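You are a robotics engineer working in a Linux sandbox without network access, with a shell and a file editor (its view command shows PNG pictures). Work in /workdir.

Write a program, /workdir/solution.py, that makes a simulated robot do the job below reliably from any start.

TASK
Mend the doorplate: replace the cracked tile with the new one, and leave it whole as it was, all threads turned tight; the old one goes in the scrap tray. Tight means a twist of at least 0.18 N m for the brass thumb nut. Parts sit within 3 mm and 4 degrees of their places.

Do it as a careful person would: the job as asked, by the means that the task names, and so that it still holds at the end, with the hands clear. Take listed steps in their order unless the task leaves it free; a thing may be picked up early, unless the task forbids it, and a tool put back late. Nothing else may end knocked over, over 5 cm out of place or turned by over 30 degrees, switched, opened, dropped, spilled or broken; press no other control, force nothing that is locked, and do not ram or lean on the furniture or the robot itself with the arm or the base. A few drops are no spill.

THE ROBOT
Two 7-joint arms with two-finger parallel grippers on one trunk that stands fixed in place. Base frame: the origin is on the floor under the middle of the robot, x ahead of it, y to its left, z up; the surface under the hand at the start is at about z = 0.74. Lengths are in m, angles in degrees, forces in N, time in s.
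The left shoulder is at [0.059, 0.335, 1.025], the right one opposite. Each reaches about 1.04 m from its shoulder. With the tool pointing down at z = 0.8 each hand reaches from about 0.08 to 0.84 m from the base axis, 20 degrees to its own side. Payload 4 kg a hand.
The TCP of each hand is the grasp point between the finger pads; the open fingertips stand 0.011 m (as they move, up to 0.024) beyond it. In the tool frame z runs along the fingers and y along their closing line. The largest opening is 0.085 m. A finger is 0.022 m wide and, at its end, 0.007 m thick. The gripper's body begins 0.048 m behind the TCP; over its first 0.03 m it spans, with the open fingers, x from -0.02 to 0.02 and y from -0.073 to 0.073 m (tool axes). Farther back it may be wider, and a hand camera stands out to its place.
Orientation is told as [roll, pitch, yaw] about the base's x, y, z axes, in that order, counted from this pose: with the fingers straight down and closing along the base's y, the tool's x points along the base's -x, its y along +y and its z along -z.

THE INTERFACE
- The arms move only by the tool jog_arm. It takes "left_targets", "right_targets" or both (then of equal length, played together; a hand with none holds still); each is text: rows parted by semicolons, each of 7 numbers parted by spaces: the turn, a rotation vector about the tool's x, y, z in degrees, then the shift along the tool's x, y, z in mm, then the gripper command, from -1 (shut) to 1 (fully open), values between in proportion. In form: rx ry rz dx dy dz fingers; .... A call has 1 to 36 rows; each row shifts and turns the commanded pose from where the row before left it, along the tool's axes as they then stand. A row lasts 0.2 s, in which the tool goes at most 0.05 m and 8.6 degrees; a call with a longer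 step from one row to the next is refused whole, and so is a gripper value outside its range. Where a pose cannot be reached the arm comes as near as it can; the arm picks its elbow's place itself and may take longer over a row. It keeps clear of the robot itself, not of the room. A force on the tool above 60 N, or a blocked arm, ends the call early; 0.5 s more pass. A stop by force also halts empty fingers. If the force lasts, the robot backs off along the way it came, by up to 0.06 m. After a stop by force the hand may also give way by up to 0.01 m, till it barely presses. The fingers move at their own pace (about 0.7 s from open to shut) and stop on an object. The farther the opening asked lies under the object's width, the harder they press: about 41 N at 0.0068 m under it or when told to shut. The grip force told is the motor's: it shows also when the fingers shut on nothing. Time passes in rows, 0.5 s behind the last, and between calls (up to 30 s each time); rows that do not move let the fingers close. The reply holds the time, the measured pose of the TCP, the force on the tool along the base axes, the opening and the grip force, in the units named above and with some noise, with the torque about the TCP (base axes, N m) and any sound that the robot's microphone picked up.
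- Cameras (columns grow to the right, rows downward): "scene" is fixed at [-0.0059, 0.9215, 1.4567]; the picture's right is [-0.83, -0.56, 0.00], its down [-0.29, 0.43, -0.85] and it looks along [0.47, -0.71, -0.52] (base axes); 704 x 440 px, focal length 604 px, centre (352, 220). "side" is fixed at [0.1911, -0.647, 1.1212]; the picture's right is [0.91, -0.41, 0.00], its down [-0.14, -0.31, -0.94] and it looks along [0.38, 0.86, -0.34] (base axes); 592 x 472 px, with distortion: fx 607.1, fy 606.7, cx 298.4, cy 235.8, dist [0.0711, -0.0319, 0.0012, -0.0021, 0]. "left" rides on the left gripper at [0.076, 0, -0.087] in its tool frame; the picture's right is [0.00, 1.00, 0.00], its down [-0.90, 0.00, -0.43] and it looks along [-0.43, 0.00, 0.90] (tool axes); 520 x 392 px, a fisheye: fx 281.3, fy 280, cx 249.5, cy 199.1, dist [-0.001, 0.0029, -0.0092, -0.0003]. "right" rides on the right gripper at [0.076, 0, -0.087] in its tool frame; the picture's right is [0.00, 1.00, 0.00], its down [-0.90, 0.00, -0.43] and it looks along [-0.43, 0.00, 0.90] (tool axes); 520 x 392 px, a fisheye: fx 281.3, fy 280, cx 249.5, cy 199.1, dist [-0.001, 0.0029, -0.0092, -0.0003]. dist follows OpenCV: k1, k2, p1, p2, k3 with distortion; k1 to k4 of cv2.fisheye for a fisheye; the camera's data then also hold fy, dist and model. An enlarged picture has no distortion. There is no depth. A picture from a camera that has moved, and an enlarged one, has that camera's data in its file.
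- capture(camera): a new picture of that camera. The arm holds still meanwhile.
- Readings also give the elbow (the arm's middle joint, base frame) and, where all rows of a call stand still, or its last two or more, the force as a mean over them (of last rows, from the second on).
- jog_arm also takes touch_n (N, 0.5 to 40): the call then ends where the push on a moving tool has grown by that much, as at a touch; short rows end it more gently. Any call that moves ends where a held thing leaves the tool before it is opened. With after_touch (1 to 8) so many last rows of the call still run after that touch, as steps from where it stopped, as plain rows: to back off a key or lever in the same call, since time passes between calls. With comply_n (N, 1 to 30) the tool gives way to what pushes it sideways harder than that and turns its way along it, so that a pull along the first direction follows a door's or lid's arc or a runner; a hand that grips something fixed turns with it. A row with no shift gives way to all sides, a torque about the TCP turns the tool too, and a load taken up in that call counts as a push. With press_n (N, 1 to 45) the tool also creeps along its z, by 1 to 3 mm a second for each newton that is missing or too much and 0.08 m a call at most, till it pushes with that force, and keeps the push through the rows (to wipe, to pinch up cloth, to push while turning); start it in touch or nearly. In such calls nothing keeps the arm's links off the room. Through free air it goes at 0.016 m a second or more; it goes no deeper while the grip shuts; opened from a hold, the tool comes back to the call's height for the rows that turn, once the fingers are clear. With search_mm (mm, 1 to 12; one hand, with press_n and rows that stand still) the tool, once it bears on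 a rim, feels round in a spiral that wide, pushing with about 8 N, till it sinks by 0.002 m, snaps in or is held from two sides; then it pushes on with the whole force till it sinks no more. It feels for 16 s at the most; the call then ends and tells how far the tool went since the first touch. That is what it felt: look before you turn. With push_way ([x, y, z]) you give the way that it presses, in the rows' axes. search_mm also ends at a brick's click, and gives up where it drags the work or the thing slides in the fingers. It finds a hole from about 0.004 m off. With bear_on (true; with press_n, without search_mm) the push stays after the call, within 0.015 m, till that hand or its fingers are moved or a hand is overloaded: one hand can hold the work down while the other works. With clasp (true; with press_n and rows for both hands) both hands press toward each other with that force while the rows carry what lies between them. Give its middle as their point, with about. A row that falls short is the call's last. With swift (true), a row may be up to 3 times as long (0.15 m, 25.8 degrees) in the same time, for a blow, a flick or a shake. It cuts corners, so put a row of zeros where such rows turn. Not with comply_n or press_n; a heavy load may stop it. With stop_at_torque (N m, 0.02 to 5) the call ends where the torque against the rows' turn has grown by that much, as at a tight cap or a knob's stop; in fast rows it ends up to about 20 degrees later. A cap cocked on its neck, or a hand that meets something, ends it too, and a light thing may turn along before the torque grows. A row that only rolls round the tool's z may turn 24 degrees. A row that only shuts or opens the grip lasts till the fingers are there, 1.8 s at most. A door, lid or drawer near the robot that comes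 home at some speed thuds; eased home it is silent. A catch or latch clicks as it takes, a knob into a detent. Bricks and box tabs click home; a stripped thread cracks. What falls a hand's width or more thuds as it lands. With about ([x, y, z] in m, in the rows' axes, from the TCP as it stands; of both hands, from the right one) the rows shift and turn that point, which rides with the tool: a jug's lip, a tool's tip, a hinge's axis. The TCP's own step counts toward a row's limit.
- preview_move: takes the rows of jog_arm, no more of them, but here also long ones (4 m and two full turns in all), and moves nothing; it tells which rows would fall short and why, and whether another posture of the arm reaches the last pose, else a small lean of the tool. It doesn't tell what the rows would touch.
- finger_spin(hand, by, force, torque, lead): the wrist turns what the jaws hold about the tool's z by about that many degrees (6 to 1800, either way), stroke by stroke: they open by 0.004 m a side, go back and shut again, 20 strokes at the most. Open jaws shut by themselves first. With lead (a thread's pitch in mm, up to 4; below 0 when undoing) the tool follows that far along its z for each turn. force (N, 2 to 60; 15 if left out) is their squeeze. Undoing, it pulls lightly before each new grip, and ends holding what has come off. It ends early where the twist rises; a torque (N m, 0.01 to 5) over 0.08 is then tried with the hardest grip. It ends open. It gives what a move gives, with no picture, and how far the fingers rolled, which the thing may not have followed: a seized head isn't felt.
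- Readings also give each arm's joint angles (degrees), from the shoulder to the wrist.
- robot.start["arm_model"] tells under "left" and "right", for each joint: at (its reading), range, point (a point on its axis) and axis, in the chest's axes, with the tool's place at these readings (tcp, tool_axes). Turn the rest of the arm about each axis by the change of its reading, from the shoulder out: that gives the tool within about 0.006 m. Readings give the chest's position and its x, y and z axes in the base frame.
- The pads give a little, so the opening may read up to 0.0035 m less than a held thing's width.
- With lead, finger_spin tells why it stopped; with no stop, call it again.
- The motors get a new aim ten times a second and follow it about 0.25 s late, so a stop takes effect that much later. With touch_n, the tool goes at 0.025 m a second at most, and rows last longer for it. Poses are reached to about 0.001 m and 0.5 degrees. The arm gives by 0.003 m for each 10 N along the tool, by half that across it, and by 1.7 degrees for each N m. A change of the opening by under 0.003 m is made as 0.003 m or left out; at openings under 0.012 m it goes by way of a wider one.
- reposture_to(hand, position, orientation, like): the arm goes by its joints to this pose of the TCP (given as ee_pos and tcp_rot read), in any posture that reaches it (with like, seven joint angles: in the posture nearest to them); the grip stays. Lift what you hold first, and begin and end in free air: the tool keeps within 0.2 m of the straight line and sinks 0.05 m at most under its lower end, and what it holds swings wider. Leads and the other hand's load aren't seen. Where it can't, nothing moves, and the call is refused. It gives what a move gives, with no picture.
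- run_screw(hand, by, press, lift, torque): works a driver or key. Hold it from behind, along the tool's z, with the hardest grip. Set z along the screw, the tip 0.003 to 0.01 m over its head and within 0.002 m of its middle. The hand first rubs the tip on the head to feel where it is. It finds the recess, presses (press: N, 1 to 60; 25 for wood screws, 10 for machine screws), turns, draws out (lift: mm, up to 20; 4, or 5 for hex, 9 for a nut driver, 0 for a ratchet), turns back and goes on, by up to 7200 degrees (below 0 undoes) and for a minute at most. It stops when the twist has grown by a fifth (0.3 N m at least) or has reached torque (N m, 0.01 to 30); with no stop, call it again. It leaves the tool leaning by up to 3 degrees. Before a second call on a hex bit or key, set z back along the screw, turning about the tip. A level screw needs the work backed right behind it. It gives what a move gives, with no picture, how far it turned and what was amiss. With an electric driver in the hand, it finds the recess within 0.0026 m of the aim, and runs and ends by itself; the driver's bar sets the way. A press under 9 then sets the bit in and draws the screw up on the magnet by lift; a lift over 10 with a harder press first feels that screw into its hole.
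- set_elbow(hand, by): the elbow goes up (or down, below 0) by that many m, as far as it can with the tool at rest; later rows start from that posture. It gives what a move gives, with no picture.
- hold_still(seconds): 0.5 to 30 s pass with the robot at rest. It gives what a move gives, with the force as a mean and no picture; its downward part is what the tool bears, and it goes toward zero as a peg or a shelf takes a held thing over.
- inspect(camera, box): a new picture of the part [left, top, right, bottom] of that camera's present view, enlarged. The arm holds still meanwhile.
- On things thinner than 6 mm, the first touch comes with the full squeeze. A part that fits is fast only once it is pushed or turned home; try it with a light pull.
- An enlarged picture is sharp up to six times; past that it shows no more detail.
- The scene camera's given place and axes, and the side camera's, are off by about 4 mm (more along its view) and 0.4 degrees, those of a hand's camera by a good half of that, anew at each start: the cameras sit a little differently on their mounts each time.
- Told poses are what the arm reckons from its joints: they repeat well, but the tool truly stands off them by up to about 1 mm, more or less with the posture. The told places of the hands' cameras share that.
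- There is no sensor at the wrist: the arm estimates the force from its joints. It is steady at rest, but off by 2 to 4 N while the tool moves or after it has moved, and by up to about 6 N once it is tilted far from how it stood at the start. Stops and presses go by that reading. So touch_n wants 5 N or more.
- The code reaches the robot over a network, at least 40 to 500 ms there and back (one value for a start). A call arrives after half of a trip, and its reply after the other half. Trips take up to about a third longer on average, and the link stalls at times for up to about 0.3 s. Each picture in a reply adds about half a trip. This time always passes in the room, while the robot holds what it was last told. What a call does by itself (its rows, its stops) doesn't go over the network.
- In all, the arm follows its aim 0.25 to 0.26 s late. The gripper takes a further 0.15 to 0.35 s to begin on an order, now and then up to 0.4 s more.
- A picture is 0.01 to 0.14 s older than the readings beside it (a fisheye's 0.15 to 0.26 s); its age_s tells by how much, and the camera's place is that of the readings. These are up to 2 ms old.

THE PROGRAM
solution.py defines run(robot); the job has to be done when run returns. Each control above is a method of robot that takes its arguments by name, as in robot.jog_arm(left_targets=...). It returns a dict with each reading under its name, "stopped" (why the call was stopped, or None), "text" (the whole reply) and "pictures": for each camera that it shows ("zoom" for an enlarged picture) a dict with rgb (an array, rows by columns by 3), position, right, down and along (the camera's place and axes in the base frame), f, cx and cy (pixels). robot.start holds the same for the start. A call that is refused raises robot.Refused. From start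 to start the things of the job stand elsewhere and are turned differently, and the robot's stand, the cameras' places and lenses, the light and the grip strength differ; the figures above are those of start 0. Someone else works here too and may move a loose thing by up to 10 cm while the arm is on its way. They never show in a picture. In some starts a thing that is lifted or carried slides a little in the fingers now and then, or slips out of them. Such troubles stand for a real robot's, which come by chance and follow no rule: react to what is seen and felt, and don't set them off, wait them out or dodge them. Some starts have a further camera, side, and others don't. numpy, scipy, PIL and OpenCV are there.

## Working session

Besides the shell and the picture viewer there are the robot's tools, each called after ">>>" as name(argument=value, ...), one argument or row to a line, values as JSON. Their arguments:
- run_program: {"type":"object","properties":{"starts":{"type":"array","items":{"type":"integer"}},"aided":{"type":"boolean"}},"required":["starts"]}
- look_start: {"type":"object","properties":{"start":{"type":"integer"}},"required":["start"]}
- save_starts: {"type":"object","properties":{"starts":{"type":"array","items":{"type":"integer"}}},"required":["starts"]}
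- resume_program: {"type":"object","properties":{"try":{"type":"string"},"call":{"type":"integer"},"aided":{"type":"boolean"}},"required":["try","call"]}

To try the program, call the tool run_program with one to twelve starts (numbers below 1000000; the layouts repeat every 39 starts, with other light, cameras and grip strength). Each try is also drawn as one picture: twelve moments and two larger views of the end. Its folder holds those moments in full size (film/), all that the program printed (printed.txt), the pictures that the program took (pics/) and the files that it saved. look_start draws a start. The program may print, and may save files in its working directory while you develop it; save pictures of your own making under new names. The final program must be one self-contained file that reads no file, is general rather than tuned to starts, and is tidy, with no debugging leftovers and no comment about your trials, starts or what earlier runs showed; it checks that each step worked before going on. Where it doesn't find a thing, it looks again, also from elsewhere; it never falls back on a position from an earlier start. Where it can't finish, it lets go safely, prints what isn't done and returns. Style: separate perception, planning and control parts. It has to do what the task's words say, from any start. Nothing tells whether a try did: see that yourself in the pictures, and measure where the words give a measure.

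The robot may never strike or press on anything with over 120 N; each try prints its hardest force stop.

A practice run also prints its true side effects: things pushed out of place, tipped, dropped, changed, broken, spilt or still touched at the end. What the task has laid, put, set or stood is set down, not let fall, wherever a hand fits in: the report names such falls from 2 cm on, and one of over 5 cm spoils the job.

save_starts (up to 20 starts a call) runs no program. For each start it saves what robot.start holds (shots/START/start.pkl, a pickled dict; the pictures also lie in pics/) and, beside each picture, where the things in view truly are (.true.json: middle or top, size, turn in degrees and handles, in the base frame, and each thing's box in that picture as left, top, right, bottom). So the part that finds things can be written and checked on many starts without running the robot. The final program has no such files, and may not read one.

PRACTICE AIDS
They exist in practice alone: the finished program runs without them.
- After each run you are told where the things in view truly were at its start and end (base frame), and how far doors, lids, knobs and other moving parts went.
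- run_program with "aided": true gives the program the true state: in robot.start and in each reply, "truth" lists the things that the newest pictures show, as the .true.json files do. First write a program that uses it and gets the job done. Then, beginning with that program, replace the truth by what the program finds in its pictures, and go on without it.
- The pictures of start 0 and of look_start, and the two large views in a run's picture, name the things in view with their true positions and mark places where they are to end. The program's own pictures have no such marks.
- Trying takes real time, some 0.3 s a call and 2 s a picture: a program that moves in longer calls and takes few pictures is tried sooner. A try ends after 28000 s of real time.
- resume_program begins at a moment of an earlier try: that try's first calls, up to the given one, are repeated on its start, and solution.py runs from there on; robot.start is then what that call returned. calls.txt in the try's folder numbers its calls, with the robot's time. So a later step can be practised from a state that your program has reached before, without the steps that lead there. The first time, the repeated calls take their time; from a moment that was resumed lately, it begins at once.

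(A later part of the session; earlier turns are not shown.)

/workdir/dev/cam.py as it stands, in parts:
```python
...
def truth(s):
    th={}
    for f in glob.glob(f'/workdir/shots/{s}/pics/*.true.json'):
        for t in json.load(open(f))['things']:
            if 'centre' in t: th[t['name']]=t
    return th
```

```bash
cd /workdir && grep -h -A1 "settle" runs/016_start*/log.txt | grep -v "^--" | cut -c12-120 | head -40; cat dev/laystat.py | head -30
```

```text
   settle [-1.2 -0.6] [-0.1 -0.1] [ 0.  -0.3] [ 0.1 -0.3] [ 0.1 -0.2] [ 0.  -0.3] yaw 0.06
   feel right short 7.4 xy[ 0.3 -0.4] F[-0.3 -0.3  0.8] w50.0 touch
   settle [-0.7  0.2] [-0.4 -0. ] [0.1 0.1] [0.1 0.1] [-0.   0.1] yaw 0.01
   feel right short 6.5 xy[0.1 0.3] F[-1.1 -0.6 -0.4] w58.0 touch
   settle [-0.6  0.5] [-0.   0.2] [-0.3  0.1] [-0.2 -0.1] [-0.3  0.1] yaw -0.20
   feel right short 11.9 xy[-0.   0.3] F[-1.9 -0.4  0.5] w23.9 touch
   settle [ 1.2 -0.5] [0.9 0.3] [-0.2  0.3] [-0.2  0.3] [ 0.1 -0.7] yaw -0.04
   feel right short 11.9 xy[ 0.2 -0.5] F[ 0.1 -1.  -0.2] w23.9 touch
   settle [0.4 0.2] [0.2 0.1] [0.  0.1] [ 0.1 -0. ] [0.5 0.2] yaw 0.17
   feel right short 7.0 xy[0.9 0.1] F[0.3 0.2 0. ] w23.9 touch
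   settle [-1.  -0.1] [-0.2 -0.2] [-0.3 -0.2] [-0.3 -0.2] [ 0.2 -0.3] yaw -0.25
   feel right short 7.2 xy[-0.5 -0.3] F[-0.1  0.4 -0.2] w23.9 touch
   settle [0.1 0.7] [-0.3  0.5] [ 0.4 -0.9] [-0.2  0.4] [-0.4  0.3] yaw 0.09
   feel right short 6.8 xy[-0.3  0.4] F[-0.9  0.2  1.9] w50.0 touch
   settle [-0.4 -0.3] [ 0.2 -0. ] [-0.4 -0.6] [ 0.6 -0.1] [ 0.5 -0. ] yaw 0.07
   feel right short 6.7 xy[0.4 0.3] F[-0.3 -1.8  1. ] w58.0 touch
   settle [-0.4 -0.6] [-0.4 -0.8] [-0.4 -0.7] [-0.2  1. ] [ 0.7 -0.5] yaw -0.31
   feel right short 6.8 xy[ 0.4 -0.1] F[-1.5  0.2  2.5] w25.6 touch
   settle [-0.3  0.1] [-0.4 -0. ] [-0.5 -0.1] [-0.6  0.2] [ 0.8 -0. ] yaw -0.04
   feel right short 6.6 xy[ 0.  -0.4] F[-1.  -2.2  1.6] w50.0 touch
   settle [-0.3 -0.2] [0.2 0.3] [0.1 0.2] [0.3 0.3] [ 0.2 -0. ] yaw 0.28
   feel right short 6.4 xy[-0.2 -0.3] F[-0.3  0.2  1. ] w58.1 touch
   settle [0.2 0.1] [0.4 0. ] [0.3 0.2] [0.2 0.1] [-1.  -0.4] yaw -0.19
   feel right short 6.2 xy[-0.5  0.2] F[ 0.2 -0.5  1.4] w25.7 touch
   settle [ 0.1 -0.8] [ 0.1 -0.7] [0.1 0.4] [ 0.  -0.9] [0.2 0.3] yaw -0.12
   feel right short 6.8 xy[0.1 0. ] F[-1.  -0.1  0.8] w25.7 touch
   settle [0.7 0.7] [ 0.2 -0.5] [ 0.5 -0.4] [ 0.5 -0.1] [ 0.4 -0.3] [-0.8  0.3] yaw 0.11
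   feel right short 7.1 xy[-0.5  0.1] F[-1.9  1.2  0.8] w50.0 touch
   settle [0.5 0.1] [ 0.4 -0.2] [-1.2  0.9] [ 0.2 -0.5] [ 0.3 -0.5] yaw -0.47
   feel right short 5.9 xy[0.1 0.3] F[-2.3 -0.6  0. ] w58.0 touch
   settle [ 0.5 -0.4] [-0.  -0.3] [-0.  -0.3] [-0.1 -0.2] [ 0.2 -0.2] yaw 0.12
   feel right short 6.7 xy[ 0.2 -0.3] F[0.1 0.4 1.9] w25.6 touch
   settle [0.3 0.6] [0.1 0.3] [-0.2  0.5] [ 0.5 -0.3] [ 0.2 -0.2] yaw -0.08
   feel right short 7.3 xy[ 0.7 -0.1] F[-0.4  0.3  0.5] w24.0 touch
import sys; sys.path.insert(0,'dev')
from cam import *
SR=np.array([0.059,-0.335]); SL=np.array([0.059,0.335])
ims=[]
for s in range(39):
    T=truth(s); b=T['doorplate back']; c=np.array(b['centre'][:2]); y=np.radians(b['yaw']); u=np.array([np.cos(y),np.sin(y)]); v=np.array([-u[1],u[0]])
    def rel(n):
        if n not in T: return '      --      '
        d=np.array(T[n]['centre'][:2])-c; return '%5.2f %5.2f %4d'%(d@u,d@v,(T[n]['yaw']-b['yaw']+180)%360-180)
    d=lambda n,S:np.linalg.norm(np.array(T[n]['centre'][:2])-S) if n in T else 0
    print('%2d'%s,'%.2f %5.2f %4d'%(*c,b['yaw']),'R nut %.2f L mid %.2f'%(max(np.linalg.norm(c+k*.091*u-SR) for k in(-1,1)),np.linalg.norm(c-SL)),'| tile R %.2f tilt %2d'%(d('new tile',SR),T['new tile']['tilt'] if 'new tile' in T else -1),rel('new tile'),'| tray R %.2f L %.2f'%(d('scrap tray',SR),d('scrap tray',SL)),rel('scrap tray'),'| leaf',rel('doorplate leaflet'))
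    cam=load(f'shots/{s}/pics/000_scene.png'); im=ortho(cam,0.75,0.1,1.1,-0.65,0.55,0.004); cv2.putText(im,str(s),(5,20),0,0.6,(255,255,0),2); ims.append(im)
for k in range(2):
    a=ims[20*k:20*k+20]; a+= [a[0]*0]*(20-len(a)); cv2.imwrite(f'pics/lay{k}.png',np.vstack([np.hstack(a[i*5:i*5+5]) for i in range(4)])[...,::-1])
```

```bash
cd /workdir && python3 dev/laystat.py 2>&1 | cut -c1-135; python3 - <<'E'
import sys; sys.path.insert(0,'dev')
from cam import *
for s in range(39):
    T=truth(s); t=T.get('new tile')
    if t and (t['tilt']>1 or abs(t['centre'][2]-0.7465)>0.002): print(s,t)
print(set(n for s in range(39) for n in truth(s)))
E
```

```text
 0 0.53  0.01  -91 R nut 0.64 L mid 0.57 | tile R 0.44 tilt 13  0.23 -0.04   71 | tray R 0.80 L 0.50 -0.27  0.03   12 | leaf -0.09  0.2
 1 0.71 -0.11  -27 R nut 0.76 L mid 0.79 | tile R 0.90 tilt  0  0.21  0.07 -178 | tray R 0.75 L 0.56 -0.23  0.21  -18 | leaf       --  
 2 0.44 -0.08  -70 R nut 0.49 L mid 0.56 | tile R 0.44 tilt  0  0.28 -0.04  -83 | tray R 0.72 L 0.49 -0.24  0.18  -10 | leaf  0.04  0.3
 3 0.38 -0.07  -93 R nut 0.48 L mid 0.52 | tile R 0.47 tilt 14  0.18  0.15   68 | tray R 0.71 L 0.50 -0.28  0.14   19 | leaf -0.06  0.4
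 4 0.57 -0.12  -95 R nut 0.61 L mid 0.69 | tile R 0.50 tilt  0  0.26  0.01   56 | tray R 0.74 L 0.56 -0.29 -0.00   -1 | leaf       --  
 5 0.55 -0.12 -114 R nut 0.61 L mid 0.67 | tile R 0.48 tilt 12  0.24  0.10   37 | tray R 0.73 L 0.56 -0.27 -0.07   28 | leaf -0.13  0.1
 6 0.45 -0.03 -120 R nut 0.58 L mid 0.53 | tile R 0.49 tilt  0  0.18  0.22  -66 | tray R 0.77 L 0.51 -0.30 -0.04   23 | leaf -0.22  0.2
 7 0.57 -0.07  -99 R nut 0.64 L mid 0.65 | tile R 0.59 tilt  0  0.30  0.13  -16 | tray R 0.76 L 0.54 -0.28 -0.03    3 | leaf       --  
 8 0.57 -0.00  -92 R nut 0.66 L mid 0.61 | tile R 0.61 tilt 14  0.20  0.09  143 | tray R 0.83 L 0.58 -0.27  0.06    8 | leaf -0.05  0.3
 9 0.38 -0.02  -87 R nut 0.52 L mid 0.48 | tile R 0.51 tilt  0  0.29  0.17   37 | tray R 0.77 L 0.48 -0.27  0.17  -26 | leaf -0.04  0.4
10 0.44 -0.16 -100 R nut 0.47 L mid 0.62 | tile R 0.56 tilt  0  0.19  0.22  -68 | tray R 0.73 L 0.59 -0.33  0.12    4 | leaf       --  
11 0.42 -0.08 -101 R nut 0.51 L mid 0.55 | tile R 0.53 tilt  0  0.25  0.22 -163 | tray R 0.72 L 0.53 -0.28  0.09   -2 | leaf -0.13  0.3
12 0.54  0.04  -76 R nut 0.66 L mid 0.56 | tile R 0.54 tilt  0  0.30 -0.02  -64 | tray R 0.85 L 0.55 -0.25  0.13    2 | leaf  0.03  0.2
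13 0.52 -0.08 -113 R nut 0.60 L mid 0.62 | tile R 0.43 tilt  0  0.23  0.06  110 | tray R 0.72 L 0.52 -0.26 -0.07   42 | leaf -0.15  0.1
14 0.53 -0.07 -106 R nut 0.61 L mid 0.62 | tile R 0.52 tilt  0  0.22  0.11   52 | tray R 0.76 L 0.56 -0.27 -0.01   17 | leaf -0.13  0.2
15 0.56 -0.12 -104 R nut 0.60 L mid 0.67 | tile R 0.49 tilt  0  0.24  0.05  -80 | tray R 0.73 L 0.55 -0.29 -0.04   16 | leaf -0.13  0.2
16 0.58 -0.01  -79 R nut 0.65 L mid 0.62 | tile R 0.52 tilt  0  0.28 -0.06  -68 | tray R 0.79 L 0.56 -0.23  0.07  -14 | leaf -0.02  0.2
17 0.54  0.04 -134 R nut 0.70 L mid 0.57 | tile R 0.58 tilt  0  0.13  0.23 -150 | tray R 0.89 L 0.61 -0.28 -0.10   53 | leaf -0.25  0.2
18 0.58 -0.13  -96 R nut 0.61 L mid 0.70 | tile R 0.51 tilt 10  0.23  0.01  -43 | tray R 0.75 L 0.62 -0.27  0.04   -8 | leaf -0.11  0.3
19 0.67 -0.11  -70 R nut 0.66 L mid 0.76 | tile R 0.64 tilt  0  0.28 -0.08    5 | tray R 0.81 L 0.67 -0.24  0.12  -51 | leaf       --  
20 0.59 -0.12 -108 R nut 0.64 L mid 0.70 | tile R 0.53 tilt  0  0.27  0.08 -163 | tray R 0.77 L 0.64 -0.27 -0.01   14 | leaf -0.17  0.2
21 0.40 -0.08  -81 R nut 0.47 L mid 0.54 | tile R 0.42 tilt 15  0.27  0.04  114 | tray R 0.71 L 0.51 -0.24  0.19   -3 | leaf -0.02  0.3
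22 0.55 -0.02  -89 R nut 0.63 L mid 0.61 | tile R 0.42 tilt 13  0.28 -0.08  178 | tray R 0.77 L 0.49 -0.29  0.00  -17 | leaf -0.06  0.2
23 0.46 -0.15 -129 R nut 0.52 L mid 0.63 | tile R 0.44 tilt 14  0.21  0.21 -100 | tray R 0.65 L 0.55 -0.25 -0.08   48 | leaf -0.23  0.2
24 0.72 -0.08  -50 R nut 0.74 L mid 0.78 | tile R 0.85 tilt  0  0.20  0.06  171 | tray R 0.74 L 0.55 -0.29  0.07   33 | leaf       --  
25 0.65 -0.11  -45 R nut 0.68 L mid 0.74 | tile R 0.91 tilt  0  0.31  0.13 -172 | tray R 0.73 L 0.56 -0.23  0.15   -4 | leaf       --  
26 0.59 -0.01  -97 R nut 0.68 L mid 0.63 | tile R 0.57 tilt  0  0.28  0.08  -75 | tray R 0.81 L 0.53 -0.28 -0.03   22 | leaf -0.08  0.2
27 0.65 -0.11  -57 R nut 0.66 L mid 0.74 | tile R 0.89 tilt  0  0.24  0.19  -61 | tray R 0.75 L 0.55 -0.28  0.11   31 | leaf       --  
28 0.56 -0.09  -89 R nut 0.60 L mid 0.66 | tile R 0.43 tilt 13  0.25 -0.08  -30 | tray R 0.72 L 0.52 -0.28  0.01    8 | leaf -0.07  0.2
29 0.48 -0.01 -101 R nut 0.61 L mid 0.55 | tile R 0.44 tilt  0  0.27  0.07  100 | tray R 0.77 L 0.49 -0.27  0.01   10 | leaf -0.10  0.2
30 0.69 -0.15  -45 R nut 0.71 L mid 0.80 | tile R 0.88 tilt 15  0.17  0.15  148 | tray R 0.76 L 0.55 -0.32  0.18   -2 | leaf -0.07  0.3
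31 0.48 -0.17  -84 R nut 0.48 L mid 0.65 | tile R 0.43 tilt 15  0.23 -0.02  -17 | tray R 0.66 L 0.57 -0.24  0.12  -24 | leaf  0.00  0.2
32 0.53 -0.09 -132 R nut 0.61 L mid 0.63 | tile R 0.54 tilt  0  0.16  0.24  -80 | tray R 0.73 L 0.56 -0.23 -0.12   49 | leaf       --  
33 0.53 -0.01  -95 R nut 0.63 L mid 0.59 | tile R 0.51 tilt  0  0.24  0.05  135 | tray R 0.78 L 0.53 -0.26  0.03  -11 | leaf -0.02  0.2
34 0.54 -0.11 -108 R nut 0.60 L mid 0.66 | tile R 0.47 tilt 18  0.22  0.05  -94 | tray R 0.74 L 0.56 -0.29 -0.04   26 | leaf -0.12  0.2
35 0.50 -0.06 -115 R nut 0.59 L mid 0.59 | tile R 0.41 tilt  0  0.23  0.08   59 | tray R 0.71 L 0.51 -0.25 -0.06   18 | leaf -0.19  0.2
36 0.48 -0.08  -85 R nut 0.54 L mid 0.59 | tile R 0.45 tilt  0  0.23  0.00  127 | tray R 0.70 L 0.50 -0.25  0.07   -6 | leaf -0.04  0.2
37 0.47  0.05 -129 R nut 0.65 L mid 0.50 | tile R 0.49 tilt  0  0.15  0.21   63 | tray R 0.81 L 0.50 -0.26 -0.09   49 | leaf -0.23  0.2
38 0.53 -0.04  -53 R nut 0.57 L mid 0.60 | tile R 0.52 tilt 19  0.23 -0.12 -130 | tray R 0.84 L 0.60 -0.16  0.28  -48 | leaf  0.14  0.3
0 {'name': 'new tile', 'centre': [0.483, -0.213, 0.752], 'size': [0.044, 0.05, 0.013], 'yaw': -20.0, 'tilt': 13, 'foot_top_z': [0.74, 0.765], 'box': [-22, 129, 2, 168]}
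1 {'name': 'new tile', 'centre': [0.934, -0.142, 0.754], 'size': [0.044, 0.05, 0.013], 'yaw': 155.0, 'tilt': 0, 'foot_top_z': [0.748, 0.761], 'box': [137, 332, 160, 350]}
2 {'name': 'new tile', 'centre': [0.5, -0.349, 0.754], 'size': [0.044, 0.05, 0.013], 'yaw': -153.0, 'tilt': 0, 'foot_top_z': [0.748, 0.761], 'box': [-8, 161, 17, 193]}
3 {'name': 'new tile', 'centre': [0.519, -0.264, 0.753], 'size': [0.044, 0.05, 0.013], 'yaw': -25.0, 'tilt': 14, 'foot_top_z': [0.74, 0.767], 'box': [-10, 127, 20, 169]}
4 {'name': 'new tile', 'centre': [0.559, -0.381, 0.754], 'size': [0.044, 0.05, 0.013], 'yaw': -39.0, 'tilt': 0, 'foot_top_z': [0.748, 0.761], 'box': [4, 184, 26, 215]}
5 {'name': 'new tile', 'centre': [0.538, -0.378, 0.752], 'size': [0.044, 0.05, 0.013], 'yaw': -77.0, 'tilt': 12, 'foot_top_z': [0.74, 0.765], 'box': [-4, 178, 17, 206]}
6 {'name': 'new tile', 'centre': [0.551, -0.299, 0.754], 'size': [0.044, 0.05, 0.013], 'yaw': 174.0, 'tilt': 0, 'foot_top_z': [0.748, 0.761], 'box': [-30, 164, -5, 193]}
7 {'name': 'new tile', 'centre': [0.651, -0.385, 0.754], 'size': [0.044, 0.05, 0.013], 'yaw': -115.0, 'tilt': 0, 'foot_top_z': [0.748, 0.761], 'box': [-18, 202, -2, 228]}
8 {'name': 'new tile', 'centre': [0.651, -0.203, 0.754], 'size': [0.044, 0.05, 0.013], 'yaw': 51.0, 'tilt': 14, 'foot_top_z': [0.74, 0.768], 'box': [-12, 189, 9, 220]}
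9 {'name': 'new tile', 'centre': [0.569, -0.301, 0.754], 'size': [0.044, 0.05, 0.013], 'yaw': -50.0, 'tilt': 0, 'foot_top_z': [0.748, 0.761], 'box': [-16, 175, 3, 204]}
10 {'name': 'new tile', 'centre': [0.616, -0.39, 0.754], 'size': [0.044, 0.05, 0.013], 'yaw': -168.0, 'tilt': 0, 'foot_top_z': [0.748, 0.761], 'box': [36, 246, 64, 273]}
11 {'name': 'new tile', 'centre': [0.591, -0.362, 0.754], 'size': [0.044, 0.05, 0.013], 'yaw': 96.0, 'tilt': 0, 'foot_top_z': [0.748, 0.761], 'box': [16, 198, 39, 224]}
12 {'name': 'new tile', 'centre': [0.597, -0.252, 0.754], 'size': [0.044, 0.05, 0.013], 'yaw': -140.0, 'tilt': 0, 'foot_top_z': [0.748, 0.761], 'box': [-14, 195, 8, 228]}
13 {'name': 'new tile', 'centre': [0.489, -0.31, 0.754], 'size': [0.044, 0.05, 0.013], 'yaw': -3.0, 'tilt': 0, 'foot_top_z': [0.748, 0.761], 'box': [-26, 120, 2, 152]}
14 {'name': 'new tile', 'centre': [0.58, -0.315, 0.754], 'size': [0.044, 0.05, 0.013], 'yaw': -54.0, 'tilt': 0, 'foot_top_z': [0.748, 0.761], 'box': [-9, 163, 15, 197]}
15 {'name': 'new tile', 'centre': [0.547, -0.358, 0.754], 'size': [0.044, 0.05, 0.013], 'yaw': 176.0, 'tilt': 0, 'foot_top_z': [0.748, 0.761], 'box': [4, 182, 27, 206]}
16 {'name': 'new tile', 'centre': [0.576, -0.294, 0.754], 'size': [0.044, 0.05, 0.013], 'yaw': -147.0, 'tilt': 0, 'foot_top_z': [0.748, 0.761], 'box': [-17, 172, 7, 207]}
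17 {'name': 'new tile', 'centre': [0.624, -0.214, 0.754], 'size': [0.044, 0.05, 0.013], 'yaw': 76.0, 'tilt': 0, 'foot_top_z': [0.748, 0.761], 'box': [6, 205, 26, 231]}
18 {'name': 'new tile', 'centre': [0.564, -0.358, 0.752], 'size': [0.044, 0.05, 0.013], 'yaw': -139.0, 'tilt': 10, 'foot_top_z': [0.74, 0.764], 'box': [-31, 161, -8, 197]}
19 {'name': 'new tile', 'centre': [0.693, -0.397, 0.754], 'size': [0.044, 0.05, 0.013], 'yaw': -65.0, 'tilt': 0, 'foot_top_z': [0.748, 0.761], 'box': [-17, 220, 7, 251]}
20 {'name': 'new tile', 'centre': [0.585, -0.395, 0.754], 'size': [0.044, 0.05, 0.013], 'yaw': 89.0, 'tilt': 0, 'foot_top_z': [0.748, 0.761], 'box': [-24, 167, -1, 195]}
21 {'name': 'new tile', 'centre': [0.478, -0.349, 0.754], 'size': [0.044, 0.05, 0.013], 'yaw': 33.0, 'tilt': 15, 'foot_top_z': [0.74, 0.769], 'box': [-42, 108, -12, 153]}
22 {'name': 'new tile', 'centre': [0.475, -0.301, 0.752], 'size': [0.044, 0.05, 0.013], 'yaw': 89.0, 'tilt': 13, 'foot_top_z': [0.74, 0.763], 'box': [4, 152, 26, 180]}
23 {'name': 'new tile', 'centre': [0.487, -0.454, 0.754], 'size': [0.044, 0.05, 0.013], 'yaw': 131.0, 'tilt': 14, 'foot_top_z': [0.74, 0.768], 'box': [-19, 99, 10, 140]}
24 {'name': 'new tile', 'centre': [0.902, -0.196, 0.754], 'size': [0.044, 0.05, 0.013], 'yaw': 121.0, 'tilt': 0, 'foot_top_z': [0.748, 0.761]}
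25 {'name': 'new tile', 'centre': [0.963, -0.231, 0.754], 'size': [0.044, 0.05, 0.013], 'yaw': 143.0, 'tilt': 0, 'foot_top_z': [0.748, 0.761]}
26 {'name': 'new tile', 'centre': [0.628, -0.295, 0.754], 'size': [0.044, 0.05, 0.013], 'yaw': -172.0, 'tilt': 0, 'foot_top_z': [0.748, 0.761], 'box': [-28, 215, -4, 242]}
27 {'name': 'new tile', 'centre': [0.942, -0.209, 0.754], 'size': [0.044, 0.05, 0.013], 'yaw': -118.0, 'tilt': 0, 'foot_top_z': [0.748, 0.761]}
28 {'name': 'new tile', 'centre': [0.485, -0.338, 0.753], 'size': [0.044, 0.05, 0.013], 'yaw': -119.0, 'tilt': 13, 'foot_top_z': [0.74, 0.766], 'box': [-38, 129, -18, 167]}
29 {'name': 'new tile', 'centre': [0.499, -0.287, 0.754], 'size': [0.044, 0.05, 0.013], 'yaw': -1.0, 'tilt': 0, 'foot_top_z': [0.748, 0.761], 'box': [-37, 160, -15, 184]}
30 {'name': 'new tile', 'centre': [0.917, -0.163, 0.754], 'size': [0.044, 0.05, 0.013], 'yaw': 103.0, 'tilt': 15, 'foot_top_z': [0.74, 0.769]}
31 {'name': 'new tile', 'centre': [0.482, -0.399, 0.753], 'size': [0.044, 0.05, 0.013], 'yaw': -101.0, 'tilt': 15, 'foot_top_z': [0.74, 0.766], 'box': [1, 98, 24, 133]}
32 {'name': 'new tile', 'centre': [0.599, -0.367, 0.754], 'size': [0.044, 0.05, 0.013], 'yaw': 148.0, 'tilt': 0, 'foot_top_z': [0.748, 0.761], 'box': [20, 198, 42, 227]}
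33 {'name': 'new tile', 'centre': [0.564, -0.255, 0.754], 'size': [0.044, 0.05, 0.013], 'yaw': 40.0, 'tilt': 0, 'foot_top_z': [0.748, 0.761], 'box': [-25, 188, -5, 220]}
34 {'name': 'new tile', 'centre': [0.525, -0.343, 0.754], 'size': [0.044, 0.05, 0.013], 'yaw': 158.0, 'tilt': 18, 'foot_top_z': [0.74, 0.769], 'box': [8, 167, 32, 198]}
35 {'name': 'new tile', 'centre': [0.473, -0.31, 0.754], 'size': [0.044, 0.05, 0.013], 'yaw': -56.0, 'tilt': 0, 'foot_top_z': [0.748, 0.761], 'box': [-25, 110, 4, 153]}
36 {'name': 'new tile', 'centre': [0.506, -0.31, 0.754], 'size': [0.044, 0.05, 0.013], 'yaw': 42.0, 'tilt': 0, 'foot_top_z': [0.748, 0.761], 'box': [-27, 126, -1, 168]}
37 {'name': 'new tile', 'centre': [0.531, -0.202, 0.754], 'size': [0.044, 0.05, 0.013], 'yaw': -66.0, 'tilt': 0, 'foot_top_z': [0.748, 0.761], 'box': [-47, 137, -25, 173]}
38 {'name': 'new tile', 'centre': [0.574, -0.295, 0.753], 'size': [0.044, 0.05, 0.013], 'yaw': 177.0, 'tilt': 19, 'foot_top_z': [0.74, 0.767], 'box': [-10, 175, 7, 198]}
{'tile frame', 'number five tile', 'cracked tile', 'number three tile', 'new tile', 'brass thumb nut', 'scrap tray', 'doorplate leaflet', 'tile board', 'doorplate back'}
```

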